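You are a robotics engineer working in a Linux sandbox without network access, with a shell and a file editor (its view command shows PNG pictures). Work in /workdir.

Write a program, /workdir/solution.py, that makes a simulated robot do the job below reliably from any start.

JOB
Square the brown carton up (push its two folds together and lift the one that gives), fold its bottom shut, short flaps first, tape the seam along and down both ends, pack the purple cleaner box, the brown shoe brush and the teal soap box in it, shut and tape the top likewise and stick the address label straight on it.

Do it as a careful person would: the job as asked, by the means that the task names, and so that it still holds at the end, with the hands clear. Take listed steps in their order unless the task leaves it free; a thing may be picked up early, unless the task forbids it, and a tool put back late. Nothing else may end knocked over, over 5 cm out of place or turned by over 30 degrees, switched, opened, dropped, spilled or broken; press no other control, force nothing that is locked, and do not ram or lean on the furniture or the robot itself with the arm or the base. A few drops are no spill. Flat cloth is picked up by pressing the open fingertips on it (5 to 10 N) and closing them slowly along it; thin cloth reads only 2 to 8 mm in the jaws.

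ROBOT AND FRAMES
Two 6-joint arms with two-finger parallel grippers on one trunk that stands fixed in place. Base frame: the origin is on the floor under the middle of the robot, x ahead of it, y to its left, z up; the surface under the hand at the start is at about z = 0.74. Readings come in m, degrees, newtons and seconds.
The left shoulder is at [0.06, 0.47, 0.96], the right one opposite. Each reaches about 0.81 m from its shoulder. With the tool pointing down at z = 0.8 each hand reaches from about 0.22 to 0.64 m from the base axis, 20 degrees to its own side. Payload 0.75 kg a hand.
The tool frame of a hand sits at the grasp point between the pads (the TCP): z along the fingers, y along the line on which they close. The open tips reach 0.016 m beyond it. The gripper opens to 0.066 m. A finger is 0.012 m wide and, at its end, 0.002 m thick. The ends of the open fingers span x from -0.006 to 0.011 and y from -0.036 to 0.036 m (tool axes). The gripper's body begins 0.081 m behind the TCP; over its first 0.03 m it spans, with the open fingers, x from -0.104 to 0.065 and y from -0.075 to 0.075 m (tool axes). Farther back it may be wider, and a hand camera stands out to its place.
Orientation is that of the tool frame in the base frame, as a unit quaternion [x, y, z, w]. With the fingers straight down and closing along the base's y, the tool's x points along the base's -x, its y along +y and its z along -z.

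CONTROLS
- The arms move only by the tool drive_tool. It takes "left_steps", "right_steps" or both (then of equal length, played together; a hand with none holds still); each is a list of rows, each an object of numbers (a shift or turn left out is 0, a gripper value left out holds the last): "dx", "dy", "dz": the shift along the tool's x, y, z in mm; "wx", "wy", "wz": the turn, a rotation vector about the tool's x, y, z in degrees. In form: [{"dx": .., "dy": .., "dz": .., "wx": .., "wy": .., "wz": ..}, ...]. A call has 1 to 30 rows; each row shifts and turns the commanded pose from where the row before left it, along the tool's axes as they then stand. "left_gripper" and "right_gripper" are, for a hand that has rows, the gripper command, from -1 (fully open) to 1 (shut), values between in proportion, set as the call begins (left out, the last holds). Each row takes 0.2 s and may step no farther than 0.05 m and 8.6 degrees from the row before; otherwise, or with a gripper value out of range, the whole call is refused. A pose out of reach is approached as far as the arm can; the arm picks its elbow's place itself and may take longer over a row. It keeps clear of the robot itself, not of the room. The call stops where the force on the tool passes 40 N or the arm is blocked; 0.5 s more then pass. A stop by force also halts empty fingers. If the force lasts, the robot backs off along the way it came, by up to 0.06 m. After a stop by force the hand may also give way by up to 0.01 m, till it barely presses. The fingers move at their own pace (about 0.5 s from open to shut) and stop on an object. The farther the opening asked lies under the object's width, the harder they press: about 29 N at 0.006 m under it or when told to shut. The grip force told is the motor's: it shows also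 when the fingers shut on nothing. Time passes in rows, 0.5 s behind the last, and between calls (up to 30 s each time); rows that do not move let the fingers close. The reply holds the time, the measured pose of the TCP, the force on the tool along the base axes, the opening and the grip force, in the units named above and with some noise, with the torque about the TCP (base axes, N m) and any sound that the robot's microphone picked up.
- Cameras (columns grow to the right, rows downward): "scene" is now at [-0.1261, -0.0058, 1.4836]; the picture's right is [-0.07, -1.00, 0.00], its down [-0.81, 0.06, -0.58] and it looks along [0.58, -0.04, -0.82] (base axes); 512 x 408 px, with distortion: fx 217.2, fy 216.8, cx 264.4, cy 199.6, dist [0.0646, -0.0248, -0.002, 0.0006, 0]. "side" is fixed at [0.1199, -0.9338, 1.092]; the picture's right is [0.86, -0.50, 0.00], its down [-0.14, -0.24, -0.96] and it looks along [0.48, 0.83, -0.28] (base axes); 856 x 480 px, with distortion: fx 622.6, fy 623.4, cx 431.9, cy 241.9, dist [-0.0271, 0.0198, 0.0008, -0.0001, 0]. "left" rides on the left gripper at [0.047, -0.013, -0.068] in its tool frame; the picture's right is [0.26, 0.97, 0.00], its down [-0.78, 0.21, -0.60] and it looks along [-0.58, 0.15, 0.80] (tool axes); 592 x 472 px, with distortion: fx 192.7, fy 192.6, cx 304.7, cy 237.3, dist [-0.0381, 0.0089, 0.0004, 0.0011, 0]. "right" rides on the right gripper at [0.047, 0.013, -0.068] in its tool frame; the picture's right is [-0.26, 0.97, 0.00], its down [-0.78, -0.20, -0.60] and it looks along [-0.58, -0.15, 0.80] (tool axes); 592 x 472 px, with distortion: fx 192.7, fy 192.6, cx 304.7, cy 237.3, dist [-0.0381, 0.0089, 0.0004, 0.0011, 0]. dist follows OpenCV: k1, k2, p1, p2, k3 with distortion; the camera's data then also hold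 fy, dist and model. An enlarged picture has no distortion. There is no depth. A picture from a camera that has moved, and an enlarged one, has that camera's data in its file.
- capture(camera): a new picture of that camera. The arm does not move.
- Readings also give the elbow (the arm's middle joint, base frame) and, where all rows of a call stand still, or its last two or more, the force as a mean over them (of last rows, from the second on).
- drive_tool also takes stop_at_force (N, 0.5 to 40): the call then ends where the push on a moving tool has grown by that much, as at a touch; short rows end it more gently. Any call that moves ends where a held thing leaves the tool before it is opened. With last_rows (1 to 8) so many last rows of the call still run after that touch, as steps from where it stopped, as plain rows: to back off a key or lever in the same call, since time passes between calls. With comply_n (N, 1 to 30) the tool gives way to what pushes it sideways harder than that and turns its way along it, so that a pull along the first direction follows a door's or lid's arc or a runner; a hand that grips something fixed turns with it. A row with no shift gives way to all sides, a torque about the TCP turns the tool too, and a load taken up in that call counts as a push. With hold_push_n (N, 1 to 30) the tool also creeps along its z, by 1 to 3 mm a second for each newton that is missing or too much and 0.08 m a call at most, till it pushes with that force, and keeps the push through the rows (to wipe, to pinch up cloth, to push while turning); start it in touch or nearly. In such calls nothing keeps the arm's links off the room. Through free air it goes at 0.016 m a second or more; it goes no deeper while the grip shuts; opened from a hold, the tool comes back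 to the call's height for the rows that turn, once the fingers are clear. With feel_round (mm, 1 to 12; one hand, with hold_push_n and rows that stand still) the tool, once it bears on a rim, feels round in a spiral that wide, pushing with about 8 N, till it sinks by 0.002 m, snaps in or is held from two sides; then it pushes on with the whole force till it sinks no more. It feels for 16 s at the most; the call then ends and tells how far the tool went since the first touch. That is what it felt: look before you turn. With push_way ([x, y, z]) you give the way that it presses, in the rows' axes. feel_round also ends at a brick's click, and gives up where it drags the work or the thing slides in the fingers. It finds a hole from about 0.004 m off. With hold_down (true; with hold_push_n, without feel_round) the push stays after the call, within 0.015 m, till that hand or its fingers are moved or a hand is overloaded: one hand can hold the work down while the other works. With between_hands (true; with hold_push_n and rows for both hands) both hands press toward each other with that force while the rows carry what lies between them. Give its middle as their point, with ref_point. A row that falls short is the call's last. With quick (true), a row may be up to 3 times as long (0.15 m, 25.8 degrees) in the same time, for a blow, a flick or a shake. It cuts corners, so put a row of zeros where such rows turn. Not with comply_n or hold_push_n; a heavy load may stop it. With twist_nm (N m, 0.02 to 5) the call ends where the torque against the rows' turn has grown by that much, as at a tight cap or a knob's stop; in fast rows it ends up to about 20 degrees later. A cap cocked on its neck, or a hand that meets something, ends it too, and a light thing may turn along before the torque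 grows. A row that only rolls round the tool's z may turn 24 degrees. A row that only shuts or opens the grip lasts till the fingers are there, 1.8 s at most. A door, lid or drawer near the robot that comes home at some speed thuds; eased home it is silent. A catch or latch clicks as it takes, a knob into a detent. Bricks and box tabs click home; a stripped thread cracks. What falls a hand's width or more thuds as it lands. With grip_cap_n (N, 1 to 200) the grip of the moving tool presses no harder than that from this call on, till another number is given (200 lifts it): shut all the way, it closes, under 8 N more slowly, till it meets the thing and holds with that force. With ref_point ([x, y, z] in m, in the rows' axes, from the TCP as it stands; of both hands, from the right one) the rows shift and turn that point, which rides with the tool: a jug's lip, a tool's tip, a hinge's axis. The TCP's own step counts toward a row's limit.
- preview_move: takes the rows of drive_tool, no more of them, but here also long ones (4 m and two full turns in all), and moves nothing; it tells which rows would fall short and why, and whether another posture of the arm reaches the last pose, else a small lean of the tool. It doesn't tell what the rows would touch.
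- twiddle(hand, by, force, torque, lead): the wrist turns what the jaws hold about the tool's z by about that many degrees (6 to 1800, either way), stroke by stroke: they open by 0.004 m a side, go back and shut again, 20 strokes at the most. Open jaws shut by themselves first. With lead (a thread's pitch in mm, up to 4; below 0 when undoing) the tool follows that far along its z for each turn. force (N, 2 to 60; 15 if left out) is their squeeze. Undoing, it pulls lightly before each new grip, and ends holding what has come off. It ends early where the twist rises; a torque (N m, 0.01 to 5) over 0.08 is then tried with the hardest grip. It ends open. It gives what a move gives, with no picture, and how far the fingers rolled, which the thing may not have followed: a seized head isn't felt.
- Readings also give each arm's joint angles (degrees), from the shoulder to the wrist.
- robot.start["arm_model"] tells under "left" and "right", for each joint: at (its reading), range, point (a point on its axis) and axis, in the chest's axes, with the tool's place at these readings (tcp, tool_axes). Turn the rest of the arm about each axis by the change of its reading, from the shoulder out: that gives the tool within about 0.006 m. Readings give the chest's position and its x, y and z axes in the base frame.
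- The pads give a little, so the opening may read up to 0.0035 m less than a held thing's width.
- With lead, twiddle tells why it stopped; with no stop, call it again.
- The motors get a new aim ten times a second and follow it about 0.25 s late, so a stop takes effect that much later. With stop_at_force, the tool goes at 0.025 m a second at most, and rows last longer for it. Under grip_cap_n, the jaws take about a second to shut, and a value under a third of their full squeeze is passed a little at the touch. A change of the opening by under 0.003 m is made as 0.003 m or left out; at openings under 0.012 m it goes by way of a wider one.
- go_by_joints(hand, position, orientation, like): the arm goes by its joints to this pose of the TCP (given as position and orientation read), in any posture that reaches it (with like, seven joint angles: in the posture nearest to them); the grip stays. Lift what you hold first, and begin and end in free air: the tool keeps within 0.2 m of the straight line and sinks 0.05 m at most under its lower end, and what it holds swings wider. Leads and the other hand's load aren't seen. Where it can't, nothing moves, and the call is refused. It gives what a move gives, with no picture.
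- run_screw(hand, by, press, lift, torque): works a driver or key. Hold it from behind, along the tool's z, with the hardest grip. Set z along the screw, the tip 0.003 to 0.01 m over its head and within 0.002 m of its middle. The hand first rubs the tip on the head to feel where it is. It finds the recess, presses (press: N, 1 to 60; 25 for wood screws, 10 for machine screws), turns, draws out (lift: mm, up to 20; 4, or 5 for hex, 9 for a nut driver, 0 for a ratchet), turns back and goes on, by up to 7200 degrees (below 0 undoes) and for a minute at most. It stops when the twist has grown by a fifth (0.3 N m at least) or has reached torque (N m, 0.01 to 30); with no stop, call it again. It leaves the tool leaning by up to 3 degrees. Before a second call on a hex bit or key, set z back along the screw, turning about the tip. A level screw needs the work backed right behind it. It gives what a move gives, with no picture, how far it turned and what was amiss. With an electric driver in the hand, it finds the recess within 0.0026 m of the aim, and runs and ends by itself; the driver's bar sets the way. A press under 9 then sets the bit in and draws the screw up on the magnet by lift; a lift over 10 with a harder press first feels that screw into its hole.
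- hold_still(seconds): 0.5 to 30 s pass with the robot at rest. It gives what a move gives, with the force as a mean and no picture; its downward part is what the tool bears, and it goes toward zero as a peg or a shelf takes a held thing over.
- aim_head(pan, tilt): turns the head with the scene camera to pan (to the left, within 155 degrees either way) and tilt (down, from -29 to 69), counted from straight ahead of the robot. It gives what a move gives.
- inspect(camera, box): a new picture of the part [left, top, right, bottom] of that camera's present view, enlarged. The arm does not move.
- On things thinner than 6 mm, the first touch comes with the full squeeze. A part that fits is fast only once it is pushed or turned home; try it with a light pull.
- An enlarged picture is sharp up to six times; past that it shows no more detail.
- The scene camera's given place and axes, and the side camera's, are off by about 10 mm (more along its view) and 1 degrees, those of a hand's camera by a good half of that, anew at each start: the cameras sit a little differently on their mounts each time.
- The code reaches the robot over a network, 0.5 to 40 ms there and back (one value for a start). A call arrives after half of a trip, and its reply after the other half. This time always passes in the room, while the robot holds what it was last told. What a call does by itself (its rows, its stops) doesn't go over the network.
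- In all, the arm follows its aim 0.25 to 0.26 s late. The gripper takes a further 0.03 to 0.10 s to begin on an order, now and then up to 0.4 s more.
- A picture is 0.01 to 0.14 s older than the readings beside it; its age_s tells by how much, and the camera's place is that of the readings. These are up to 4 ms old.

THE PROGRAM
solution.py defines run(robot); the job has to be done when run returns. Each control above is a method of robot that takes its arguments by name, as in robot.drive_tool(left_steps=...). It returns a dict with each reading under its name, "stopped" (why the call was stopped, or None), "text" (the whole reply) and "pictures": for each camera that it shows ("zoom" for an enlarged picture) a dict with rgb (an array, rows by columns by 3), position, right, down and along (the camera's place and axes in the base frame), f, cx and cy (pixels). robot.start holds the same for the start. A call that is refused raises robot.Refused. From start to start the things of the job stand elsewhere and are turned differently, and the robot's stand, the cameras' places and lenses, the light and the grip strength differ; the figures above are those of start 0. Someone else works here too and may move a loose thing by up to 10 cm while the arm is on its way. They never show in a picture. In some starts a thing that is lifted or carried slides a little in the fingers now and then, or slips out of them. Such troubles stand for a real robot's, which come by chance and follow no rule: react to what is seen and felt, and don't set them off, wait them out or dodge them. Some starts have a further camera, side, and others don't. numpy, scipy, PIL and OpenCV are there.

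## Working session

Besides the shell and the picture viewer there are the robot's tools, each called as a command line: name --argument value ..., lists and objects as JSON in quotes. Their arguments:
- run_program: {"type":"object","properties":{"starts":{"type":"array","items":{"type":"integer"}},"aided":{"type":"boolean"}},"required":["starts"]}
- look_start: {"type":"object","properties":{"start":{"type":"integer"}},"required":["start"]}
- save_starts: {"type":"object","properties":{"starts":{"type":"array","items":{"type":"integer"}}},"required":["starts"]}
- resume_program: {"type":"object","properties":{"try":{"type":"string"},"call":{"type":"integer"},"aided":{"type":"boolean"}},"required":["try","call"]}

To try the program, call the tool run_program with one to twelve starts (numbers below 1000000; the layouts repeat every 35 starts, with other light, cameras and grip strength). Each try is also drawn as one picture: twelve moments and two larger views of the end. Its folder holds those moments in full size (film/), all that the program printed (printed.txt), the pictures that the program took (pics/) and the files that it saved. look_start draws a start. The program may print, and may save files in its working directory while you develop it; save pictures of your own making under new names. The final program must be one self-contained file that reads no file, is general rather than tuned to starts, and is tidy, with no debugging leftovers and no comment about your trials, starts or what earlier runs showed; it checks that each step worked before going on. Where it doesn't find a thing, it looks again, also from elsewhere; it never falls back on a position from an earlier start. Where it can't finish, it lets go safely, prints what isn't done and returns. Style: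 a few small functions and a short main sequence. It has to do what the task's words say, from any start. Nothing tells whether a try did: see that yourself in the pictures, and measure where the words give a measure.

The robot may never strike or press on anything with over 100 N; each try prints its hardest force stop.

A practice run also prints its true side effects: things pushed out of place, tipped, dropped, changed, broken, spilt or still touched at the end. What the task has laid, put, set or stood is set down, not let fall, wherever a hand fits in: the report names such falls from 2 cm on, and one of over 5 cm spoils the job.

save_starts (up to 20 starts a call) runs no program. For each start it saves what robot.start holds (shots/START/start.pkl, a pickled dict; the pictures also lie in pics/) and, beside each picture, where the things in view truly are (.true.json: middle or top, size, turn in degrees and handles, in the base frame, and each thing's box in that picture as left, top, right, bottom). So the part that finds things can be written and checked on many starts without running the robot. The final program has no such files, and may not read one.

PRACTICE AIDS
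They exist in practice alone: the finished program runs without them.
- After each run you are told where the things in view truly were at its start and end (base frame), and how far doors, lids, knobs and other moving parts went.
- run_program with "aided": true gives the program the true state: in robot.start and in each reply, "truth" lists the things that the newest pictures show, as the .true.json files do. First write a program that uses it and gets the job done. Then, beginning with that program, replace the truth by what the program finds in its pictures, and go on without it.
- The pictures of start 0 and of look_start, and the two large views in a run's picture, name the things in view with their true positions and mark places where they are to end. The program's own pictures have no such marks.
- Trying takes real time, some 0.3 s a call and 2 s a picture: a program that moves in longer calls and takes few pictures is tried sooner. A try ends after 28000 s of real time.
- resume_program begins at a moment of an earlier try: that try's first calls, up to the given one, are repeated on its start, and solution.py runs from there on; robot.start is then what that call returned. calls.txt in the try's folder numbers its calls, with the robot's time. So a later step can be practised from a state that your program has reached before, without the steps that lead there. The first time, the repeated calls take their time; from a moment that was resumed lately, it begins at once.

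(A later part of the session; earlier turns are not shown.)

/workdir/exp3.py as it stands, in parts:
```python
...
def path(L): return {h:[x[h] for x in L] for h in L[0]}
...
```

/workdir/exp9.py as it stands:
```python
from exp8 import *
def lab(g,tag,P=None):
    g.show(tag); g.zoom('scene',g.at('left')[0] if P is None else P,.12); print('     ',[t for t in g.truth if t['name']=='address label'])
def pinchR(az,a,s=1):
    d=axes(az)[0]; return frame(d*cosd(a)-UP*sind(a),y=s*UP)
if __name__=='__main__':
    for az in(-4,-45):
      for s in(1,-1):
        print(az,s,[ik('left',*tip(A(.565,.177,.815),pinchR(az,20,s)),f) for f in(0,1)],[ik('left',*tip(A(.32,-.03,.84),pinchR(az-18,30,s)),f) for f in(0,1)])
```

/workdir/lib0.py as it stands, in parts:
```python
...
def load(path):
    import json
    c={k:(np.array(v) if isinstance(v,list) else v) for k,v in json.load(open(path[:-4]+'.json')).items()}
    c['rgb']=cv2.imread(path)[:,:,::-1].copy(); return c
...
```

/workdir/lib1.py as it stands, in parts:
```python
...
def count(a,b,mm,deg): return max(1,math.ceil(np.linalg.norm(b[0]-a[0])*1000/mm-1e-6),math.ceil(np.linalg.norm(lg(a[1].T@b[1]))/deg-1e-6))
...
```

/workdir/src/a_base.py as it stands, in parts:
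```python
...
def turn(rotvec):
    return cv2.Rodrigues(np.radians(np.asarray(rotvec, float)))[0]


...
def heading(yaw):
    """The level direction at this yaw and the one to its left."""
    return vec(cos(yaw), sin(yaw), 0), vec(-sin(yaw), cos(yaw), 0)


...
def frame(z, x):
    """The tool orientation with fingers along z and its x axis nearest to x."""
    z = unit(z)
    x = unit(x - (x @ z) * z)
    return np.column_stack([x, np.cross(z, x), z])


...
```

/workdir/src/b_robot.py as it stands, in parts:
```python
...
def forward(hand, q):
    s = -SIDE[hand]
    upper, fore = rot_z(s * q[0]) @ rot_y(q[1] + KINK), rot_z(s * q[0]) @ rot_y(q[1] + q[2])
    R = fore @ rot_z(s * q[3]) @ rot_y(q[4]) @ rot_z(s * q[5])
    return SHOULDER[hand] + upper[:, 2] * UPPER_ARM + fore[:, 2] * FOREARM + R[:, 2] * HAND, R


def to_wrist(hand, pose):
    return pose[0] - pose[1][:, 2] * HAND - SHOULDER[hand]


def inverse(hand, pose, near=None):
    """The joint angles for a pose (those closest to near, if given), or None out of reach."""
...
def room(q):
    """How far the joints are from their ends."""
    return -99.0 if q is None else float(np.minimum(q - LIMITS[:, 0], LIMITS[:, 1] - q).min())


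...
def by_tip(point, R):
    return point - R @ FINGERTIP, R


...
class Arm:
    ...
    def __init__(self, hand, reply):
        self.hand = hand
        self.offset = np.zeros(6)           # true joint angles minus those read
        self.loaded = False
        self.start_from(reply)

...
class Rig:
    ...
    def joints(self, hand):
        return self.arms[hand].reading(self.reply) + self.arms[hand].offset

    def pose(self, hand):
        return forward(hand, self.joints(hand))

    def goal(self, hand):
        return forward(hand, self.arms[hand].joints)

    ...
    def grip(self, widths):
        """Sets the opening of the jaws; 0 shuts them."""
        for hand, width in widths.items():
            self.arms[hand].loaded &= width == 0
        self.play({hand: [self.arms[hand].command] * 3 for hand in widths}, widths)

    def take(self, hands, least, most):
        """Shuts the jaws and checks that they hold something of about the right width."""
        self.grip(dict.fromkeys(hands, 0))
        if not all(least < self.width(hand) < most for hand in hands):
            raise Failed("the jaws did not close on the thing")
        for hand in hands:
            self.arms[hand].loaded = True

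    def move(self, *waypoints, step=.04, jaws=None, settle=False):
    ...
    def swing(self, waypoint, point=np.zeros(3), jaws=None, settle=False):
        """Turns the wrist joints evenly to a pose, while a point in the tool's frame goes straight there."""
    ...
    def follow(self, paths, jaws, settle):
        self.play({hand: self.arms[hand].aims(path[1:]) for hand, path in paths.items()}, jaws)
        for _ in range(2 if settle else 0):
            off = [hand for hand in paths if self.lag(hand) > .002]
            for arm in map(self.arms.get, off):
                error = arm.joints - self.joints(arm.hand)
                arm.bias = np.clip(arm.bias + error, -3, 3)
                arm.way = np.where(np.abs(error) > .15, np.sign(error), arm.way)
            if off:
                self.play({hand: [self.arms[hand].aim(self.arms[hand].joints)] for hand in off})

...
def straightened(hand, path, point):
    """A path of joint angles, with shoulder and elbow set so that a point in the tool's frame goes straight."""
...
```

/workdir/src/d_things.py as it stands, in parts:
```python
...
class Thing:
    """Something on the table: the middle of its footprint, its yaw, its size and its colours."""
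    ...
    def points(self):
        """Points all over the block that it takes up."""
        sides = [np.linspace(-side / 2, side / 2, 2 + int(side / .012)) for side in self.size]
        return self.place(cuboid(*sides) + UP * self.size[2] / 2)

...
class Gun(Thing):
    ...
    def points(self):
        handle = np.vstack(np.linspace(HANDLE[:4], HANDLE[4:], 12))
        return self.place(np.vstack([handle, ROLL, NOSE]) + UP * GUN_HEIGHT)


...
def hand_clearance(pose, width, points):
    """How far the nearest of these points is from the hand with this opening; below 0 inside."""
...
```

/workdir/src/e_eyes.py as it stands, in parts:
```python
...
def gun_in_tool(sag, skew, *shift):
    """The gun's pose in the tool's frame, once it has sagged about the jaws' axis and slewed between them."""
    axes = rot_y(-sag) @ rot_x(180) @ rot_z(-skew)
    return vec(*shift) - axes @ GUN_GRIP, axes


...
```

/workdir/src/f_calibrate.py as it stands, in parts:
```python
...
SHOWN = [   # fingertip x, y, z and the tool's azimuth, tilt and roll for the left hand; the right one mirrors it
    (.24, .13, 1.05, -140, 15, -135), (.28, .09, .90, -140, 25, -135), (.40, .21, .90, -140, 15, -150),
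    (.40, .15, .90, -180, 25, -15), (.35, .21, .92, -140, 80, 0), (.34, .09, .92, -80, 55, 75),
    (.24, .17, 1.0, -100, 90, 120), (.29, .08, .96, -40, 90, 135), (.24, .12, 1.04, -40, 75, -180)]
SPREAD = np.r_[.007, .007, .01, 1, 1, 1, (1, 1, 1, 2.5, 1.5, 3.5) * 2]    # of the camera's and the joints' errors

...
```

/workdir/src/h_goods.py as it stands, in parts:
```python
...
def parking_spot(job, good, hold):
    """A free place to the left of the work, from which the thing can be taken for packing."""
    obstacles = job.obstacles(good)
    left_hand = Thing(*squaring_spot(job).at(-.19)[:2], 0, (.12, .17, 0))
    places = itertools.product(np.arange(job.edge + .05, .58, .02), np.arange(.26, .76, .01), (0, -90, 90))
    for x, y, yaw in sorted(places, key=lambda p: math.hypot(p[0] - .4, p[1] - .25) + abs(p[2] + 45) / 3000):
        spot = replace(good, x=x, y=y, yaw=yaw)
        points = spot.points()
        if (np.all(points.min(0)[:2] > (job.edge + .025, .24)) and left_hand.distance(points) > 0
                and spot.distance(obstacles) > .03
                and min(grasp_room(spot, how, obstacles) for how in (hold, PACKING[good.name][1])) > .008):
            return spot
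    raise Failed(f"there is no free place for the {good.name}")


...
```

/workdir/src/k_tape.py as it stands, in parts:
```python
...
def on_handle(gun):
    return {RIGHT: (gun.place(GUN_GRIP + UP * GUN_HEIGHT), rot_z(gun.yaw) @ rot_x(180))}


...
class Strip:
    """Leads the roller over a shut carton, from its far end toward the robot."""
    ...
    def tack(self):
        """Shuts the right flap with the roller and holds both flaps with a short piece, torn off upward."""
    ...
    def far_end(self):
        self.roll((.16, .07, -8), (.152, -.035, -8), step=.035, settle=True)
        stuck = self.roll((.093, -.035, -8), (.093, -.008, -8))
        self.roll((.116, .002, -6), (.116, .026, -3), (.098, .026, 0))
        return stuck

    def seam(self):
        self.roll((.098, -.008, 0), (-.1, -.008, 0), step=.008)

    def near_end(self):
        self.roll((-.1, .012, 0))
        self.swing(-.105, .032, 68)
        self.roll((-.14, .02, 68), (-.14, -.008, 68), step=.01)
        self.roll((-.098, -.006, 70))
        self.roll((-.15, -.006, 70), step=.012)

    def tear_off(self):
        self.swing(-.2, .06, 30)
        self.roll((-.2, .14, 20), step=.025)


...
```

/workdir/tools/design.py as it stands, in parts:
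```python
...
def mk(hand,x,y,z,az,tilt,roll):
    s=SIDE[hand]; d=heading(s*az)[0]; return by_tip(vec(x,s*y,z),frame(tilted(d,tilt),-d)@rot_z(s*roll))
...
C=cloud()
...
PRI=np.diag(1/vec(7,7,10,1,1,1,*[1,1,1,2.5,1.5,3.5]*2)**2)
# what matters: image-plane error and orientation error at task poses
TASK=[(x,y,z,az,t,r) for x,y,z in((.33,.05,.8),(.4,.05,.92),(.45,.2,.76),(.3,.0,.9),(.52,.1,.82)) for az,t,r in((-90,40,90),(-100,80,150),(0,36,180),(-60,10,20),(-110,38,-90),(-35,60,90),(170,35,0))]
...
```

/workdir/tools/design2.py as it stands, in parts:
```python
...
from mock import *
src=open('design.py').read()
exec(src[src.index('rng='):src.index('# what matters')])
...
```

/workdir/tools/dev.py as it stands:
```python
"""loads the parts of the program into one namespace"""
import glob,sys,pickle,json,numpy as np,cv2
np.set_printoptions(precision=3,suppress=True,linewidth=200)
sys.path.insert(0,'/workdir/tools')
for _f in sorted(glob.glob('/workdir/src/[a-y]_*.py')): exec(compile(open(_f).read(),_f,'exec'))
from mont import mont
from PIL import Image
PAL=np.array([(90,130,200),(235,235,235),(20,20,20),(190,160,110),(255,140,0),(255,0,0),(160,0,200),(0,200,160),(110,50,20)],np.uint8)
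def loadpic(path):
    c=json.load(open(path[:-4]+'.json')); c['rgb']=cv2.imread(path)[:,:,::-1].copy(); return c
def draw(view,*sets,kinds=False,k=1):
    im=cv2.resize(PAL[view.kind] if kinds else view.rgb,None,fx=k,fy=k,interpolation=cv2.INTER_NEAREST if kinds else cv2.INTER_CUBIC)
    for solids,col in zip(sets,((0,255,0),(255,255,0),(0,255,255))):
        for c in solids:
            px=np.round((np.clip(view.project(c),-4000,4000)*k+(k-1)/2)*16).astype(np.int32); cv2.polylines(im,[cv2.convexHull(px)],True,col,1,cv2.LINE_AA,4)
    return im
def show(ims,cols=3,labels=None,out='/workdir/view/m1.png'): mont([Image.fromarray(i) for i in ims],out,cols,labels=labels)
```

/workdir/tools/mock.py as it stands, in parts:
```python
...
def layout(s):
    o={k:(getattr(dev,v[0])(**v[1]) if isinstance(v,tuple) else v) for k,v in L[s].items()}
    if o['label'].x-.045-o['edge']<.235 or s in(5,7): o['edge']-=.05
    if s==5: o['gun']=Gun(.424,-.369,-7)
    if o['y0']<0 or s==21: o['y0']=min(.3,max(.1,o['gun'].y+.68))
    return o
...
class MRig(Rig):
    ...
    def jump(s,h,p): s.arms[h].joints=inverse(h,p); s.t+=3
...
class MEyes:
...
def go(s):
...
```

```bash
cd /workdir/tools; cat > /tmp/chk.py <<'E'
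import sys; sys.path.insert(0,'/workdir/tools')
from mock import *
src=open('design.py').read()
exec(src[src.index('rng='):src.index('# what matters')])
S=eval(sys.argv[2])
Q=[inverse(LEFT,REST[LEFT])]+[inverse(LEFT,mk(LEFT,*k)) for k in S]+[inverse(LEFT,REST[LEFT])]
for a,b in zip(Q,Q[1:]):
    r=[]
    for q in straightened(LEFT,np.linspace(a,b,14),np.zeros(3)):
        p,R=forward(LEFT,q); X=C@R.T+p; x,_,z=p-R[:,2]*.12
        r.append((X[:,1].min(),X[:,2].min(),math.hypot(max(x-.17,0),max(z-.83,0)),room(q),q[4]))
    print(np.round(b),np.min(r,0), np.abs(b-a).max()/35)
E
python /tmp/chk.py 0 "[(0.27, 0.2, 0.9, -120, 90, -45), (0.24, 0.15, 1.04, -180, 15, -45), (0.25, 0.17, 1.0, -10, 90, 150), (0.39, 0.21, 0.87, 140, 30, 150), (0.4, 0.15, 0.87, -180, 20, -165), (0.26, 0.09, 1.03, -150, 20, -150), (0.27, 0.1, 0.88, -110, 25, -90), (0.35, 0.08, 0.89, -80, 40, -120), (0.3, 0.22, 0.9, -70, 40, -105)]"; python /tmp/chk.py 0 "[(0.27, 0.2, 0.93, -120, 85, -45), (0.36, 0.09, 0.9, -100, 55, 0), (0.28, 0.09, 0.91, -100, 30, 75), (0.24, 0.15, 1.04, -180, 15, -45), (0.25, 0.19, 1.0, -10, 85, 150), (0.39, 0.21, 0.9, 140, 30, 150), (0.4, 0.15, 0.9, -180, 20, -165), (0.26, 0.1, 1.03, -150, 20, -150), (0.3, 0.22, 0.91, -70, 40, -105)]"
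```

```text
[  14.   33.  124.   75.   96. -116.] [ 0.206  0.829  0.184 30.042 88.89 ] 3.0981395668350187
[ 54.   7.  83.  12.  99. -80.] [ 0.052  0.829  0.184 27.36  95.958] 1.8073766357973344
[ 94.   8. 139. -95.  87.   6.] [ 0.015  0.898  0.169 27.36  86.959] 3.052894865429077
[ 38.  42.  66.  -1. 103.  28.] [ 0.005  0.878  0.165 23.254 86.959] 2.68058428717225
[38. 40. 66. 12. 90. 21.] [ 0.069  0.878  0.316 23.254 90.34 ] 0.36698163988651394
[52. 15. 76. 20. 92. 52.] [ 0.032  0.889  0.319 30.406 90.34 ] 0.899211627385512
[ 49.  13. 110.  30.  48.  11.] [ 0.032  0.888  0.212 33.776 48.007] 1.26332617526734
[ 43.  14. 114.  53.  29.  41.] [ 0.063  0.882  0.212 56.103 29.025] 0.8659586263587463
[ 31. -10. 142.  60.  28.  17.] [ 0.068  0.882  0.202 35.723 27.765] 0.8199962213441321
[ -8. -26. 117.  -0.  89.  -8.] [ 0.205  0.892  0.202 34.51  27.765] 1.7464311382258513
[  15.   24.  125.   74.   93. -105.] [ 0.206  0.867  0.204 32.712 88.89 ] 2.7919655624927997
[  32.   21.  110.   73.   53. -117.] [ 0.097  0.867  0.204 32.712 52.706] 1.1594847176366898
[  49.    8.  112.   33.   45. -147.] [ 0.064  0.904  0.231 28.369 44.832] 1.1208314290973542
[ 54.   7.  83.  12.  99. -80.] [ 0.052  0.912  0.231 27.36  44.832] 1.9019326212106562
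[ 95.   2. 142. -91.  83.  -6.] [ 0.028  0.899  0.179 27.36  83.158] 2.9458994044632423
[ 38.  40.  63.  -1. 107.  28.] [ 0.015  0.899  0.178 18.837 83.158] 2.5731128308124362
[38. 38. 63. 12. 95. 22.] [ 0.069  0.908  0.332 18.837 94.825] 0.3686937888551237
[51. 13. 78. 20. 92. 51.] [ 0.042  0.919  0.333 31.175 91.84 ] 0.8428124834962821
[ 31. -12. 141.  56.  29.  21.] [ 0.042  0.902  0.21  34.16  29.102] 1.8139357288208446
[ -8. -26. 117.  -0.  89.  -8.] [ 0.205  0.902  0.21  35.637 29.102] 1.7082292642507624
```

```bash
cd /workdir/tools; python /tmp/chk.py 0 "[(0.27, 0.2, 0.93, -120, 85, -45), (0.36, 0.09, 0.9, -100, 55, 0), (0.28, 0.09, 0.91, -100, 30, 75), (0.24, 0.15, 1.04, -180, 15, -45), (0.39, 0.21, 0.9, 140, 30, 150), (0.4, 0.15, 0.9, -180, 20, -165), (0.26, 0.1, 1.03, -150, 20, -150), (0.3, 0.22, 0.91, -70, 40, -105), (0.25, 0.2, 1.0, -10, 85, 150)]"; sed -n 10,40p ../lib1.py; python - <<'E'
import json
print(json.dumps(json.load(open('/workdir/shots/5/pics/000_scene.true.json')))[:1800])
E
```

```text
[  15.   24.  125.   74.   93. -105.] [ 0.206  0.867  0.204 32.712 88.89 ] 2.7919655624927997
[  32.   21.  110.   73.   53. -117.] [ 0.097  0.867  0.204 32.712 52.706] 1.1594847176366898
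[  49.    8.  112.   33.   45. -147.] [ 0.064  0.904  0.231 28.369 44.832] 1.1208314290973542
[ 54.   7.  83.  12.  99. -80.] [ 0.052  0.912  0.231 27.36  44.832] 1.9019326212106562
[ 38.  40.  63.  -1. 107.  28.] [ 0.035  0.908  0.324 18.837 98.64 ] 3.0991496186421377
[38. 38. 63. 12. 95. 22.] [ 0.069  0.908  0.332 18.837 94.825] 0.3686937888551237
[51. 13. 78. 20. 92. 51.] [ 0.042  0.919  0.333 31.175 91.84 ] 0.8428124834962821
[ 31. -12. 141.  56.  29.  21.] [ 0.042  0.902  0.21  34.16  29.102] 1.8139357288208446
[ 95.   0. 144. -91.  83.  -6.] [ 0.085  0.899  0.179 33.823 29.102] 4.1919957380631985
[ -8. -26. 117.  -0.  89.  -8.] [ 0.136  0.899  0.179 33.823 83.296] 2.949420569541855
def blend(a,b,t): return a[0]+(b[0]-a[0])*t,a[1]@rv(lg(a[1].T@b[1])*t)
def count(a,b,mm,deg): return max(1,math.ceil(np.linalg.norm(b[0]-a[0])*1000/mm-1e-6),math.ceil(np.linalg.norm(lg(a[1].T@b[1]))/deg-1e-6))
class Rig(lib0.Rig):
    holding=False
    def __init__(s,robot):
        super().__init__(robot); s.goal={}; s.qg={}; s.way={}; s.bias={}
        for h in SH: s.rebase(h)
        s.hist=[]; s.mem={}
        if s.r['time_s']>0:
            for f in sorted(glob.glob('/workdir/runs/*/rig.pkl'))[::-1]:
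                H=[x for x in pickle.load(open(f,'rb')) if x[0]<=s.r['time_s']]
                if H and s.r['time_s']-H[-1][0]<8 and np.allclose(H[-1][1],s.r['left_position'],atol=.002) and np.allclose(H[-1][2],s.r['right_position'],atol=.002):
                    s.cmd,s.goal,s.qg,s.way,s.bias,s.mem=pickle.loads(H[-1][3]); print('state from',f); break
    def qm(s,h): return near(h,*s.at(h),s.q(h)) if ik(h,*s.at(h)) is not None else s.q(h)
    def rebase(s,h):
        s.goal[h]=s.at(h); s.qg[h]=s.qm(h); s.way[h]=np.zeros(6); s.bias[h]=np.zeros(6); s.cmd[h]=s.aim(h,s.qg[h],s.way[h])
    def jump(s,h,p,R,like=None):
        super().jump(h,p,R,like); s.goal[h]=s.cmd[h]; s.qg[h]=near(h,p,R,s.q(h)); s.bias[h]=np.zeros(6); s.way[h]=np.zeros(6); s.keep()
    def aim(s,h,q,way):
        upper,fore=sind(q[1]+OFF),sind(q[1]+q[2]); tool=fore*cosd(q[4])+cosd(q[1]+q[2])*cosd(q[3])*sind(q[4])
        sag=A(0,1.17*upper+.68*fore+.16*tool,.32*fore+.13*tool,0,0,0)
        return fk(h,q+(PLAY+A(0,.39*abs(sag[1]),0,0,0,0))*way+s.bias[h]-sag)[:2]
    def keep(s):
        s.hist.append((s.r['time_s'],s.r['left_position'],s.r['right_position'],pickle.dumps((s.cmd,s.goal,s.qg,s.way,s.bias,s.mem)))); pickle.dump(s.hist,open('rig.pkl','wb'))
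    def send(s,aims,grips={},wait=0,**kw):
        rows={h:[] for h in aims}; after={h:[] for h in aims}; cur=dict(s.cmd)
        for k in range(len(next(iter(aims.values())))):
            n=max(count(cur[h],aims[h][k],49,8.5) for h in aims)
            for h in aims:
                a=cur[h]
                for i in range(n):
{"time_s": 0.0, "things": [{"name": "brown carton", "centre": [0.474, -0.001, 0.742], "size": [0.22, 0.091, 0.004], "yaw": -88.0, "tilt": 0, "foot_top_z": [0.74, 0.743]}, {"name": "purple cleaner box", "centre": [0.288, 0.168, 0.761], "size": [0.135, 0.042, 0.042], "yaw": -93.0, "tilt": 0, "foot_top_z": [0.74, 0.782], "box": [210, 249, 250, 269]}, {"name": "brown carton inside", "top": [0.434, -0.002, 0.818], "size": [0.208, 0.138], "yaw": -88.0}, {"name": "brown shoe brush", "centre": [0.436, 0.203, 0.756], "size": [0.104, 0.04, 0.033], "yaw": -80.0, "tilt": 0, "foot_top_z": [0.74, 0.773], "box": [216, 221, 241, 233]}, {"name": "teal soap box", "centre": [0.297, 0.042, 0.754], "size": [0.07, 0.045, 0.028], "yaw": -168.0, "tilt": 0, "foot_top_z": [0.74, 0.768], "box": [258, 249, 273, 271]}, {"name": "address label", "centre": [0.595, 0.175, 0.815], "size": [0.06, 0.09, 0.0], "yaw": -94.0, "tilt": 0, "foot_top_z": [0.814, 0.816], "box": [231, 183, 249, 198]}, {"name": "brown carton front bottom flap", "centre": [0.39, -0.003, 0.742], "handles": [[0.359, 0.031, 0.742]], "moves": "turns", "axis": [-0.03, 1.0, 0.0], "pivot": [0.428, -0.002, 0.742], "now": 0.0, "shut_open": [90.0, 0.0], "box": [250, 233, 306, 250]}, {"name": "brown carton back bottom flap", "centre": [0.394, -0.153, 0.751], "handles": [[0.365, -0.19, 0.751]], "moves": "turns", "axis": [0.03, -1.0, 0.0], "pivot": [0.432, -0.152, 0.751], "now": 0.0, "shut_open": [90.0, 0.0], "box": [289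, 232, 346, 251]}, {"name": "brown carton left bottom flap", "centre": [0.393, 0.032, 0.748], "handles": [[0.364, 0.007, 0.749]], "moves": "turns", "axis": [0.03, -1.0, 0.03], "pivot": [0.431, 0.033, 0.748], "now": 0.0, "shut_open": [90.0, 0.0], "box": [250, 231, 288, 248]}, {"name": "brown carton left wall", "centre": [0.473, 0
```

```bash
cd /workdir/tools; python - <<'E'
import json
for t in json.load(open('/workdir/shots/5/pics/000_scene.true.json'))['things']: print({k:v for k,v in t.items() if k not in('box','handles','axis','pivot','moves','foot_top_z')})
E
grep -n "def cpose" -A22 ../exp2.py | head -60
```

```text
{'name': 'brown carton', 'centre': [0.474, -0.001, 0.742], 'size': [0.22, 0.091, 0.004], 'yaw': -88.0, 'tilt': 0}
{'name': 'purple cleaner box', 'centre': [0.288, 0.168, 0.761], 'size': [0.135, 0.042, 0.042], 'yaw': -93.0, 'tilt': 0}
{'name': 'brown carton inside', 'top': [0.434, -0.002, 0.818], 'size': [0.208, 0.138], 'yaw': -88.0}
{'name': 'brown shoe brush', 'centre': [0.436, 0.203, 0.756], 'size': [0.104, 0.04, 0.033], 'yaw': -80.0, 'tilt': 0}
{'name': 'teal soap box', 'centre': [0.297, 0.042, 0.754], 'size': [0.07, 0.045, 0.028], 'yaw': -168.0, 'tilt': 0}
{'name': 'address label', 'centre': [0.595, 0.175, 0.815], 'size': [0.06, 0.09, 0.0], 'yaw': -94.0, 'tilt': 0}
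{'name': 'brown carton front bottom flap', 'centre': [0.39, -0.003, 0.742], 'now': 0.0, 'shut_open': [90.0, 0.0]}
{'name': 'brown carton back bottom flap', 'centre': [0.394, -0.153, 0.751], 'now': 0.0, 'shut_open': [90.0, 0.0]}
{'name': 'brown carton left bottom flap', 'centre': [0.393, 0.032, 0.748], 'now': 0.0, 'shut_open': [90.0, 0.0]}
{'name': 'brown carton left wall', 'centre': [0.473, 0.034, 0.748], 'now': 2.0, 'shut_open': [90.0, 0.0]}
{'name': 'brown carton back wall', 'centre': [0.478, -0.151, 0.751], 'now': 178.0, 'shut_open': [90.0, 0.0]}
{'name': 'label feeder', 'centre': [0.633, 0.172, 0.777], 'size': [0.12, 0.118, 0.075], 'yaw': -94.0, 'tilt': 0}
{'name': 'brown carton left top flap', 'centre': [0.553, 0.036, 0.748], 'now': 0.0, 'shut_open': [90.0, 0.0]}
{'name': 'brown carton front top flap', 'centre': [0.557, 0.001, 0.742], 'now': 0.0, 'shut_open': [90.0, 0.0]}
{'name': 'brown carton back top flap', 'centre': [0.561, -0.149, 0.751], 'now': 0.0, 'shut_open': [90.0, 0.0]}
{'name': 'folded teal t-shirt', 'centre': [0.428, 0.513, 0.771], 'size': [0.215, 0.244, 0.021], 'yaw': -89.0, 'tilt': 0}
24:def cpose(T):
25-    th=[t['now'] if 'left' in n or 'right' in n else 180-t['now'] for n,t in T.items() if n.endswith(' wall')]; th=th[0] if th else 90
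26-    e=A(cosd(th),0,sind(th)); n=A(-sind(th),0,cosd(th)); V=A(0,1,0)
27-    mid={'front':-.075*e-A(0,0,.002),'back':.075*e+A(0,0,.002),'left':A(-.11,0,0)+.002*n,'right':A(.11,0,0)-.002*n}
28-    P=[];Q=[]
29-    for k,m in mid.items():
30-        w=T.get('brown carton' if k=='front' else f'brown carton {k} wall')
31-        if w: P.append(m); Q.append(w['centre'])
32-        for f,s in(('top',1),('bottom',-1)):
33-            t=T.get(f'brown carton {k} {f} flap')
34-            if t: P.append(m+V*s*(.046 if k in('front','back') else .042)); Q.append(t['pivot'])
35-    P,Q=np.array(P),np.array(Q); R=Rot.align_vectors(Q-Q.mean(0),P-P.mean(0))[0].as_matrix(); c=Q.mean(0)-R@P.mean(0)
36-    return c,R,th
37-def where(g,tag='',P=A(.38,0,.82),size=.25):
38-    g.zoom('scene',P,size); T={t['name']:t for t in g.truth}; c,M,th=cpose(T)
39-    print(f"[{g.r['time_s']}s]",tag,'c',c,'u',M[:,0],'v',M[:,1],'th',th,'|',' '.join(f"{n[13]}{n.split()[3][0]}{t['now']:.0f}" for n,t in sorted(T.items()) if n.endswith(' flap')))
40-    for n,t in T.items():
41-        if n not in KNOWN and 'now' not in t and ('tape' in n or 'carton' in n): print('      ',t)
42-    g.T=T; return c,M,th
43-def squeeze(c,u,phi,half,t=55):
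44-    fwd=np.cross(UP,u); n=fwd*cosd(phi)-UP*sind(phi)
45-    return {h:tip(c+s*u*half,frame(-s*u*sind(t)+n*cosd(t),x=s*u)) for h,s in(('left',-1),('right',1))}
46-def roll(g,c,u,h1,to,phis=(38,128),u2=A(0,-1,0),pre=.006):
```

```bash
cd /workdir; df -h . | tail -1; python - <<'E'
import re
def sub(f,a,b):
    s=open(f).read(); assert s.count(a)==1,(f,a,s.count(a)); open(f,'w').write(s.replace(a,b))
s=open('src/f_calibrate.py').read()
i=s.index('    (.24, .13, 1.05'); j=s.index('SPREAD =')
open('src/f_calibrate.py','w').write(s[:i]+'''    (.27, .20, .93, -120, 85, -45), (.36, .09, .90, -100, 55, 0), (.28, .09, .91, -100, 30, 75),
    (.24, .15, 1.04, 180, 15, -45), (.39, .21, .90, 140, 30, 150), (.40, .15, .90, 180, 20, -165),
    (.26, .10, 1.03, -150, 20, -150), (.30, .22, .91, -70, 40, -105), (.25, .20, 1.0, -10, 85, 150)]
'''+s[j:])
sub('src/h_goods.py','at(-.19)[:2], 0, (.12, .17, 0))','at(-.21)[:2], 0, (.13, .21, 0))')
sub('src/b_robot.py','''        self.loaded = False
''','')
sub('src/b_robot.py','''        for hand, width in widths.items():
            self.arms[hand].loaded &= width == 0
''','')
sub('src/b_robot.py','''        for hand in hands:
            self.arms[hand].loaded = True
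''','')
sub('src/b_robot.py','''        for _ in range(2 if settle else 0):
''','''        for hand in paths:                  # the arm may have flipped its wrist on the way
            flipped = inverse(hand, self.goal(hand), self.joints(hand))
            self.arms[hand].joints = self.arms[hand].joints if flipped is None else flipped
        for _ in range(2 if settle else 0):
''')
E
cd tools; time python mock.py "range(35)" 2>&1 | cut -c1-230
```

```text
/dev/vda        252G  2.4G   79G   3% /
0 0.23 sq -0.11 work -0.04 585 
1 0.23 sq 0.03 work -0.03 shut and tape the bottom: the right arm does not reach @ seal_bottom:34 tape:108 take_gun:21 approach:22 
2 0.23 sq -0.07 work -0.03 580 drawn
3 0.23 sq -0.11 work -0.06 585 
4 0.23 sq -0.11 work -0.03 582 
5 0.23000000000000004 sq 0.03 work -0.03 578 
6 0.33 sq -0.11 work -0.03 shut and tape the bottom: the right arm does not reach @ seal_bottom:34 tape:116 far_end:75 roll:57 drawn
7 0.23000000000000004 sq -0.02 work -0.03 stick the label on: the left arm does not reach @ stick_label:46 take_label:17 approach:22 drawn
8 0.23 sq -0.05 work -0.03 576 
9 0.23 sq -0.11 work -0.08 572 
10 0.23 sq -0.11 work -0.03 stick the label on: the left arm does not reach @ stick_label:46 take_label:17 approach:22 drawn
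11 0.23 sq 0.02 work -0.03 stick the label on: the left arm does not reach @ stick_label:46 take_label:17 approach:22 
12 0.28 sq -0.09 work -0.03 shut and tape the bottom: the right arm does not reach @ seal_bottom:34 tape:116 far_end:75 roll:57 drawn
13 0.23 sq -0.05 work -0.05 590 
14 0.23 sq -0.11 work -0.06 stick the label on: the left arm does not reach @ stick_label:46 take_label:23 
15 0.23 sq 0.01 work -0.03 stick the label on: the left arm does not reach @ stick_label:46 take_label:23 
16 0.23 sq -0.11 work -0.06 581 
17 0.23 sq -0.08 work -0.03 stick the label on: the left arm does not reach @ stick_label:46 take_label:17 approach:22 
18 0.23 sq -0.02 work -0.03 shut and tape the bottom: the right arm does not reach @ seal_bottom:34 tape:108 take_gun:21 approach:22 
19 0.23000000000000004 sq -0.11 work -0.06 590 
20 0.23 sq -0.11 work -0.07 588 
21 0.23 sq -0.06 work -0.03 573 
22 0.23 sq -0.11 work -0.07 584 
23 0.23 sq -0.11 work -0.03 584 
24 0.28 sq -0.06 work -0.03 shut and tape the bottom: the right arm does not reach @ seal_bottom:34 tape:116 far_end:75 roll:57 
25 0.23 sq -0.11 work -0.03 stick the label on: the left arm does not reach @ stick_label:46 take_label:17 approach:22 
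26 0.28 sq -0.05 work -0.03 shut and tape the bottom: the right arm does not reach @ seal_bottom:34 tape:116 far_end:75 roll:57 
27 0.23 sq 0.01 work -0.03 587 drawn
28 0.28 sq -0.11 work -0.06 shut and tape the bottom: the right arm does not reach @ seal_bottom:34 tape:116 far_end:75 roll:57 
29 0.28 sq -0.09 work -0.08 shut and tape the bottom: the right arm does not reach @ seal_bottom:34 tape:116 far_end:75 roll:57 drawn
30 0.23 sq -0.11 work -0.06 595 drawn
31 0.28 sq -0.11 work -0.03 shut and tape the bottom: the right arm does not reach @ seal_bottom:34 tape:116 far_end:75 roll:57 
32 0.28 sq -0.11 work -0.03 shut and tape the bottom: the right arm does not reach @ seal_bottom:34 tape:116 far_end:75 roll:57 
33 0.23 sq -0.11 work -0.03 stick the label on: the left arm does not reach @ stick_label:46 take_label:17 approach:22 drawn
34 0.23 sq -0.11 work -0.10 591 
take_good:59 move goodsl 180 [(0, -14), (0, -14), (1, -14)]
take_good:62 move goodsl 180 [(0, -4), (0, -4), (1, -4)]
slide_flat:23 move tabler 35 [(0, -9), (1, -9), (2, -9)]
slide_flat:24 move tabler 35 [(0, -9), (1, -9), (2, -9)]
feel_table:56 move tablel 35 [(0, -8), (1, -8), (2, -8)]
feel_table:56 move tabler 35 [(0, -8), (1, -8), (2, -8)]
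square_up:69 move tablel 35 [(0, -6), (1, -6), (2, -6)]
square_up:69 move tabler 35 [(0, 2), (1, 2), (2, 2)]
square_up:70 move tablel 35 [(0, -6), (1, -6), (2, -6)]
square_up:70 move tabler 35 [(0, 1), (1, 1), (2, 1)]
square_up:74 move tablel 35 [(0, -6), (1, -6), (2, -6)]
take_gun:22 move gunr 9 [(0, 4), (0, 4), (6, 4)]
take_gun:23 move gunr 58 [(0, -19), (0, -19), (2, -19)]
near_end:85 swing cartonG 50 [(34, -2), (3, -1), (9, -1)]
lay_gun_down:39 move gunr 50 [(0, -6), (0, -6), (2, -6)]
turn_over:109 move clutterl 6 [(0, -20), (16, -8), (30, -8)]
turn_over:110 move clutterl 5 [(0, -19), (16, -6), (30, -6)]
turn_over:113 move clutterl 1 [(0, 1)]
turn_over:117 move clutterl 1 [(0, -4)]
shut_top:179 swing hands 25 [(0, -11), (2, -11), (4, -11)]
shut_top:183 move hands 25 [(0, -25), (2, -25), (3, -25)]
shut_top:184 move hands 25 [(0, -8), (2, -8), (3, -8)]
take_label:20 move limitl 2 [(0, 2), (27, 3)]
take_label:21 move feederl 19 [(0, -8), (2, -8), (3, -8)]
take_label:21 move limitl 2 [(0, 2), (27, 3)]
take_label:23 move feederl 17 [(0, -1), (2, -1), (3, -1)]
take_label:23 move limitl 2 [(2, 2), (0, 4)]
stick_label:53 move hands 17 [(0, 3), (2, 3), (3, 3)]
draw_out:104 move goodsl 9 [(2, -5), (6, -5), (7, -5)]
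draw_out:105 move goodsl 9 [(6, -5), (29, -5), (2, -4)]
take_gun:27 move leafletG 4 [(2, -4), (2, -4), (17, 2)]
lay_gun_down:36 move stepr 22 [(21, -40), (21, -40), (7, -39)]
lay_gun_down:37 move leafletG 2 [(2, 0), (2, 0)]
lay_gun_down:39 move stepr 18 [(21, -45), (21, -45), (7, -36)]
turn_over:109 move feederl 1 [(2, 0)]
turn_over:109 move goodsl 4 [(21, -3), (11, 0), (2, 2)]
turn_over:110 move feederl 1 [(2, -1)]
turn_over:115 move feederl 1 [(2, -1)]
turn_over:116 move feederl 1 [(2, -11)]
turn_over:117 move feederl 3 [(2, -14), (17, 1), (21, 3)]
take_label:24 move limitl 1 [(2, 2)]
take_gun:27 move limitr 6 [(21, 2), (21, 2), (7, 3)]
take_gun:21 swing limitr 4 [(21, 3), (21, 3), (8, 4)]
take_gun:22 move limitr 4 [(21, 3), (21, 3), (8, 4)]
take_gun:23 move limitr 4 [(21, 3), (21, 3), (8, 4)]
set_down:70 move goodsl 3 [(11, -13), (21, -10), (17, -9)]
set_down:75 move goodsl 3 [(11, 3), (17, 3), (21, 3)]
take_good:59 move feederl 2 [(23, 3), (20, 4)]
turn_over:110 move goodsl 1 [(21, 1)]
real	2m42.861s
user	2m42.971s
sys	0m0.052s
```

```bash
cd /workdir/tools; grep -n "def fold_top" -A32 ../exp7.py; cat > scan3.py <<'E'
from mock import *
import mock
class FRig(MRig):
    def follow(s,paths,jaws,settle):
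        s.w.update(jaws or {}); s.heard.append('rip')
        for h,p in paths.items():
            s.arms[h].joints=p[-1]; P=np.array(p)
            s.step=max(s.step,np.abs(np.diff(P,axis=0)).max()); s.span=max(s.span,max(np.linalg.norm(to_wrist(h,forward(h,q))) for q in P[1:])); s.room=min(s.room,min(map(room,P)))
def fresh(box):
    job=Job.__new__(Job); job.robot=MRobot; job.rig=FRig(None); job.rig.job=job; job.eyes=MEyes(); job.carton=box; job.rig.step=job.rig.span=0; job.rig.room=99
    for h in SIDE: job.rig.jump(h,READY[h])
    return job
def strip(box,sag):
    job=fresh(box); job.rig.gun=gun_in_tool(sag,0,.004,0,.006); s=Strip(job)
    try: s.tack(); s.far_end(); s.seam(); s.near_end(); s.tear_off(); job.rig.swing(s.pose(0,.15,0,-.16))
    except Failed as e:
        import traceback; return '%9s'%([f.name for f in traceback.extract_tb(e.__traceback__)][1])
    return '%3d/%2d/%2d'%(job.rig.span*1000,min(99,job.rig.step),job.rig.room)
if __name__=='__main__':
  for x in(.335,.385,.435):
    for yaw in(-10,-20,-30,-40):
        for y in(-.03,-.07,-.11):
            print(x,yaw,y,' | '.join(' '.join(strip(Box(x,y,yaw,legs=l),sag) for sag in(22,32,42)) for l in(True,False)))
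E
python scan3.py
```

```text
36:def fold_top(g):
37-    c,yaw=upright(g,'start'); S=lambda a,**k:topshorts(c,yaw,a,**k)
38-    g.swing(**S(-15,up=.06,out=.02),lg_=1,rg=1); g.go(**S(-15),settle=1); upright(g,'pre')
39-    g.go(**path([S(a) for a in np.linspace(0,115,7)]),mm=15); g.show('in'); upright(g,'in'); g.r=g.robot.hold_still(seconds=6)
40-    g.go(**path([S(90),S(80,up=.05)]),mm=30); c,yaw=upright(g,'off'); u,w=axes(yaw)
41-    L=lambda a,**k:longs(c,yaw,ZS+.004,(a,a),**k)
42-    g.swing(left=L(-55,r=.17)['left']); g.swing(right=both(c,yaw,.07),rg=-1); g.go(left=L(-72,r=.11)['left'],right=both(c,yaw,.04),settle=1); upright(g,'pre')
43-    g.go(right=both(c,yaw,-.006),mm=8); g.show(); upright(g,'wedged')
44-    g.go(left=[L(a)['left'] for a in(-60,-40,-20,0)],mm=20); upright(g,'0')
45-    g.go(left=[L(a)['left'] for a in(20,40,55)],mm=12); g.show(); upright(g,'55')
46-    p,R=both(c,yaw,0); g.go(right=[(p-R[:,2]*.06-w*.01,R),(p-R[:,2]*.13-w*.05,R)],mm=25); upright(g,'out')
47-    g.swing(right=L(-45,r=.17)['right'],rg=1); g.go(right=L(-72,r=.11)['right'])
48-    g.go(right=[L(a)['right'] for a in(-60,-40,-20,0,20,40,55)],mm=20); upright(g,'both')
49-    g.go(**path([L(75),L(90),L(108)]),mm=10); g.r=g.robot.hold_still(seconds=8); g.show(); upright(g,'held')
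50-    g.go(**path([L(70),L(30,r=.09)])); upright(g,'off')
0.335 -10 -0.03 589/10/33   far_end   far_end | 557/11/33 582/10/31   far_end
0.335 -10 -0.07 576/ 9/38 602/17/20   far_end | 543/11/36 567/ 9/35 593/13/29
0.335 -10 -0.11 565/ 8/38 591/11/34   far_end | 531/11/36 555/ 8/38 580/10/35
0.335 -20 -0.03 545/10/40 574/ 8/39   far_end | 510/11/26 537/ 9/31 567/ 7/27
0.335 -20 -0.07 533/ 9/40 562/ 7/40 592/11/33 | 497/10/33 524/ 9/36 553/ 7/32
0.335 -20 -0.11 523/ 8/40 552/ 8/40 581/ 9/40 | 487/ 9/40 513/ 8/40 541/ 8/37
0.335 -30 -0.03 544/18/31 578/ 8/26  tear_off |      seam 534/12/19 569/ 9/12
0.335 -30 -0.07 514/20/38 549/ 8/33 585/ 9/27 |      seam 500/14/26 535/ 9/20
0.335 -30 -0.11 486/21/40 522/ 8/39 557/ 9/34 |      seam 471/15/31 505/ 9/27
0.335 -40 -0.03 587/19/16  near_end  near_end |      tack  near_end  near_end
0.335 -40 -0.07 556/20/26 590/11/18  near_end |      tack 565/12/12  near_end
0.335 -40 -0.11 526/21/33 561/10/27 595/12/20 |      tack 527/15/20 561/ 9/14
0.385 -10 -0.03   far_end   far_end      tack | 600/17/19   far_end   far_end
0.385 -10 -0.07   far_end   far_end   far_end | 587/18/26   far_end   far_end
0.385 -10 -0.11   far_end   far_end   far_end | 576/19/29 598/17/23   far_end
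0.385 -20 -0.03 585/ 8/34   far_end   far_end | 553/ 9/34 579/ 8/32   far_end
0.385 -20 -0.07 574/ 7/39 602/15/22   far_end | 541/ 9/36 566/ 8/35 594/12/29
0.385 -20 -0.11 565/ 7/40 592/11/33   far_end | 532/10/38 556/ 7/38 583/10/34
0.385 -30 -0.03 542/13/34 576/ 7/29  tear_off |      seam 534/10/22 565/ 7/15
0.385 -30 -0.07 530/12/40 560/ 7/36 592/11/30 | 518/14/ 7 522/10/28 552/ 7/23
0.385 -30 -0.11 522/10/40 552/ 7/40 583/ 9/37 | 500/11/21 513/10/34 542/ 8/30
0.385 -40 -0.03 585/12/19  tear_off  near_end |      tack 592/ 9/ 3  near_end
0.385 -40 -0.07 554/16/28 588/10/21  tear_off |      seam 553/ 9/15 587/10/ 6
0.385 -40 -0.11 524/20/35 559/ 8/30 594/10/23 |      seam 514/15/23 548/ 8/17
0.435 -10 -0.03   far_end      tack      tack |   far_end   far_end   far_end
0.435 -10 -0.07   far_end   far_end      tack |   far_end   far_end   far_end
0.435 -10 -0.11   far_end   far_end      tack |   far_end   far_end   far_end
0.435 -20 -0.03   far_end   far_end      tack | 597/14/21   far_end   far_end
0.435 -20 -0.07   far_end   far_end      tack | 585/13/26   far_end   far_end
0.435 -20 -0.11   far_end   far_end   far_end | 577/15/28 601/17/22   far_end
0.435 -30 -0.03 581/ 9/35   far_end      tack | 549/12/27 576/ 7/23   far_end
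0.435 -30 -0.07 571/ 9/40 600/14/24   far_end | 538/10/33 565/ 8/30 594/10/25
0.435 -30 -0.11 564/ 8/40 593/11/32   far_end | 531/ 9/38 557/ 8/35 585/ 9/32
0.435 -40 -0.03 588/10/21  tear_off      tack |      seam 585/10/ 6  near_end
0.435 -40 -0.07 557/15/29 591/10/23  tear_off |      seam 546/ 9/17 581/10/ 9
0.435 -40 -0.11 527/16/36 562/ 7/31 597/11/25 |      seam 514/11/24 549/ 8/19
```

```bash
cd /workdir/tools; sed -n 1,35p ../exp7.py | cut -c1-260; grep -n "def pinchR" -A28 ../exp9.py | cut -c1-240; python - <<'E'
from mock import *
def pinch(label,dip,diag,flip,z=None):
    along, across = heading(label.yaw)
    R = turn(across * dip) @ frame(heading(label.yaw - diag)[0], heading(label.yaw - diag-90*flip)[0])
    return by_tip(label.at(-PINCHED, 0, z or TABLE + label.size[2]), R)
for s in (0,7,10,11,14,15,17,25,33,6,12,29,34):
    o=layout(s); l=o['label']; f=Thing(*l.at(.038)[:2], l.yaw, (.118, .12, .075)).points()
    print(s,o['edge'],'%.3f %.3f %.0f'%(l.x,l.y,l.yaw),*[f"{d},{fl}:{np.round(inverse(LEFT,pinch(l,24,d,fl))[3:]).astype(int)}{hand_clearance(pinch(l,24,d,fl),.024,f)*1000:.0f}" for d in(38,50) for fl in(1,-1)])
E
```

```text
from exp6 import *
def upright(g,tag=''):
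    c,M,th=where(g,tag,A(.38,0,.82),.3); y=math.degrees(math.atan2(M[1,0],M[0,0])); return c,(y+90)%180-90
def spread(c,yaw,ang,up=0,inn=0):
    u,w=axes(yaw); P={}
    for h,s in(('left',1),('right',-1)):
        H,inw=hinge(c,yaw,s,False,Z+.093); p,R=onflap(H,inw,ang,.05,20,inw,np.interp(ang,[-50,0],[-.006,-.028])); P[h]=(p+UP*up+inw*inn-s*u*.02,R)
    return P
def splay(g,to=-95):
    c,yaw=upright(g,'start')
    g.swing(**spread(c,yaw,0,.06,.008),lg_=1,rg=1); g.go(**spread(c,yaw,0,0,.008),settle=1); upright(g,'pre')
    g.go(**path([spread(c,yaw,a) for a in np.linspace(0,to,8)]),mm=15); g.show(); upright(g,'out')
    g.r=g.robot.hold_still(seconds=3); g.go(**path([spread(c,yaw,-60),spread(c,yaw,-50,.1)])); upright(g,'off')
    g.go(right=(A(.35,-.28,1.0),None))
def pack(g,name,at,sx,shift,lean):
    T=truth(g); t=T[name]; c,yaw=upright(g,name); u,w=axes(yaw)
    a=axes((t['yaw']+90)%180-90)[0]; top=Z+t['size'][2]; p=A(*t['centre'][:2],max(top-.006,Z+.022))-a*shift; R=frame(-UP,x=-a*sx); op=gap(t['size'][1]+.016)
    g.swing(left=(p+UP*.12,R),lg_=op); g.go(left=(p+UP*.04,R),settle=1); g.go(left=(p,R),mm=15,settle=1); g.go(lg_=1,wait=3); g.show('grip')
    g.go(left=(p+UP*.19,R)); R2=rv(-u*lean)@frame(-UP,x=-u*sx); q=A(*c[:2],p[2]+.011+.02*sind(lean))+u*(at[0]-shift)+w*at[1]; e=q-u*(at[0]-shift+sx*.022)
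    g.swing(left=(e+UP*.17,R2)); g.go(left=(e+UP*.05,R2),settle=1,mm=25); upright(g,'in'); g.go(left=(q+UP*.03,R2),mm=10); g.go(left=(q,R2),mm=5,settle=1); g.show('down'); upright(g,'down'); print(g.T.get(name))
    g.go(lg_=gap(t['size'][1]+.006),wait=2); g.go(left=[(q-R2[:,2]*.05,R2),(q-R2[:,2]*.17,R2)],mm=25); upright(g,'out'); print(g.T.get(name))
def within(h,p,R,lim=.585):
    for i in range(30):
        d=p-R[:,2]*.2-SH[h]
        if np.linalg.norm(d)<=lim: break
        R=rv(unit(np.cross(R[:,2],d))*1.5)@R
    return p,R
ZS=Z+.089
def topshorts(c,yaw,a,up=0,out=0):
    u,w=axes(yaw); off=np.interp(a,[60,115],[.005,-.002])
    P={'left':onflap(*hinge(c,yaw,-1,True,ZS),a,.052,np.interp(a,[0,90],[35,28]),w,off,lean=20),'right':onflap(*hinge(c,yaw,1,True,ZS),a,.052,0,-w,off+np.interp(a,[0,60],[.008,0]),lean=20)}
    return {h:(p+UP*up+s*u*out,R) for (h,(p,R)),s in zip(P.items(),(-1,1))}
def both(c,yaw,dz,tilt=28,lean=12):
    u,w=axes(yaw); R=rv(u*lean)@frame(u*sind(tilt)-UP*cosd(tilt),x=-w); j=R[:,1]*np.sign(R[:,1]@u)
    return tip(A(c[0],c[1],ZS+.002+dz)+u*.055-w*.025-j*.033,R)
4:def pinchR(az,a,s=1):
5-    d=axes(az)[0]; return frame(d*cosd(a)-UP*sind(a),y=s*UP)
6-if __name__=='__main__':
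7-    for az in(-4,-45):
8-      for s in(1,-1):
9-        print(az,s,[ik('left',*tip(A(.565,.177,.815),pinchR(az,20,s)),f) for f in(0,1)],[ik('left',*tip(A(.32,-.03,.84),pinchR(az-18,30,s)),f) for f in(0,1)])
0 0.23 0.600 0.016 1 38,1:[-173   29  -79]8 38,-1:[-172   29  100]8 50,1:[156  35 -55]8 50,-1:[157  35 124]10
7 0.23000000000000004 0.567 0.118 4 38,1:[-180   43  -75]8 38,-1:[-178   43  104]8 50,1:[157  49 -60]8 50,-1:[158  49 119]10
10 0.23 0.536 0.080 0 38,1:[-178   43  -76]8 38,-1:[-177   43  104]8 50,1:[158  49 -61]8 50,-1:[159  49 119]10
11 0.23 0.560 0.193 11 38,1:[-177   50  -76]8 38,-1:[-175   50  104]8 50,1:[160  56 -64]8 50,-1:[162  56 115]10
14 0.23 0.581 -0.005 -9 38,1:[164  30 -64]8 38,-1:[166  30 116]8 50,1:[138  38 -43]8 50,-1:[139  38 136]10
15 0.23 0.573 0.191 5 38,1:[170  48 -70]8 38,-1:[171  48 109]8 50,1:[148  55 -59]8 50,-1:[149  55 121]10
17 0.23 0.544 0.139 3 38,1:[178  48 -74]8 38,-1:[179  48 106]8 50,1:[155  54 -61]8 50,-1:[156  54 118]10
25 0.23 0.536 0.080 0 38,1:[-178   43  -76]8 38,-1:[-177   43  104]8 50,1:[158  49 -61]8 50,-1:[159  49 119]10
33 0.23 0.536 0.080 0 38,1:[-178   43  -76]8 38,-1:[-177   43  104]8 50,1:[158  49 -61]8 50,-1:[159  49 119]10
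6 0.33 0.619 0.082 0 38,1:[170  33 -68]8 38,-1:[171  33 111]8 50,1:[144  41 -49]8 50,-1:[145  41 130]10
12 0.28 0.586 0.130 0 38,1:[167  42 -68]8 38,-1:[168  42 111]8 50,1:[144  49 -54]8 50,-1:[145  49 126]10
29 0.28 0.567 0.031 1 38,1:[-172   35  -80]8 38,-1:[-171   34   99]8 50,1:[161  40 -60]8 50,-1:[162  40 120]10
34 0.23 0.563 -0.019 2 38,1:[-159   30  -90]8 38,-1:[-157   30   89]8 50,1:[169  35 -64]8 50,-1:[170  34 115]10
```

```bash
cd /workdir/tools; python - <<'E'
from mock import *
r=[]
for s in range(35):
    o=layout(s); g=o['gun']; r.append((round(inverse(RIGHT,on_handle(g)[RIGHT])[5]),s,round(g.x,2),round(g.y,2),round(g.yaw)))
print(sorted(r))
job=go(5)
for where,kind,n,m,q,t in job.rig.log:
    if any(k in where for k in('take_gun','tack','far_end','seam','near_end','tear_off','tape:','lay_gun')) and t<330: print(where,kind,n,*[np.round(x).astype(int) for x in q.values()])
E
```

```text
[(-178, 18, 0.43, -0.43, 2), (-167, 15, 0.41, -0.39, -1), (-166, 27, 0.43, -0.38, -2), (-165, 11, 0.45, -0.37, -2), (-157, 5, 0.42, -0.37, -7), (138, 14, 0.48, -0.59, 20), (141, 23, 0.51, -0.54, 24), (145, 22, 0.54, -0.66, 9), (148, 0, 0.47, -0.58, 11), (148, 6, 0.58, -0.5, 24), (148, 32, 0.55, -0.67, 6), (148, 34, 0.43, -0.52, 18), (149, 16, 0.45, -0.58, 10), (149, 19, 0.45, -0.59, 8), (149, 30, 0.45, -0.58, 10), (152, 28, 0.48, -0.57, 9), (153, 9, 0.45, -0.52, 14), (153, 26, 0.48, -0.46, 22), (153, 33, 0.44, -0.54, 10), (154, 20, 0.45, -0.54, 11), (155, 3, 0.44, -0.56, 6), (156, 10, 0.45, -0.53, 10), (157, 25, 0.44, -0.53, 10), (157, 29, 0.48, -0.5, 14), (160, 31, 0.53, -0.61, -1), (165, 12, 0.52, -0.48, 10), (167, 24, 0.5, -0.46, 11), (168, 17, 0.49, -0.43, 13), (169, 2, 0.51, -0.41, 15), (169, 4, 0.52, -0.53, 0), (170, 13, 0.42, -0.46, 8), (172, 7, 0.42, -0.43, 11), (172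, 8, 0.48, -0.41, 12), (173, 21, 0.41, -0.47, 4), (175, 1, 0.43, -0.38, 15)]
take_gun:21 swing 31 [  16    0  118    0   62 -157]
take_gun:22 move 4 [  16   14  126    0   40 -157]
take_gun:23 move 4 [  16   21  126    0   33 -157]
take_gun:27 move 11 [  13    4   99    0   77 -160]
tack:66 swing 19 [ 38   5  69  34  55 -38]
tack:68 move 4 [ 38   3  83  40  46 -47]
tack:69 move 19 [ 46   3  99  46  29 -55]
tack:70 move 8 [ 46   6  64  26  56 -28]
far_end:75 move 11 [ 24  26  71  58  52 -66]
far_end:76 move 14 [ 30  17  80  56  48 -62]
far_end:77 move 14 [ 33  12  79  47  45 -58]
seam:81 move 31 [ 61  -2 104  24  20 -27]
near_end:84 move 4 [ 61  -3 101  20  23 -23]
near_end:85 swing 18 [106  19  99 -92  63  45]
near_end:86 move 8 [110  26  96 -92  66  50]
near_end:87 move 7 [106  24 102 -97  64  53]
near_end:88 move 6 [111  29  93 -92  68  48]
tear_off:91 swing 7 [101   6  85 -58  51  36]
tear_off:92 move 5 [ 94   4  69 -38  56  19]
tape:120 swing 13 [ 29 -21  92  40  62 -44]
tape:126 move 5 [35 22 80 39 71  5]
lay_gun_down:34 swing 19 [  26  -15  138  -29   35 -126]
lay_gun_down:36 move 5 [ 26   9 146 -95  16 -55]
lay_gun_down:37 move 8 [  26   18  146 -121   19  -28]
lay_gun_down:39 move 8 [  33  -25  140  -27   45 -124]
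```

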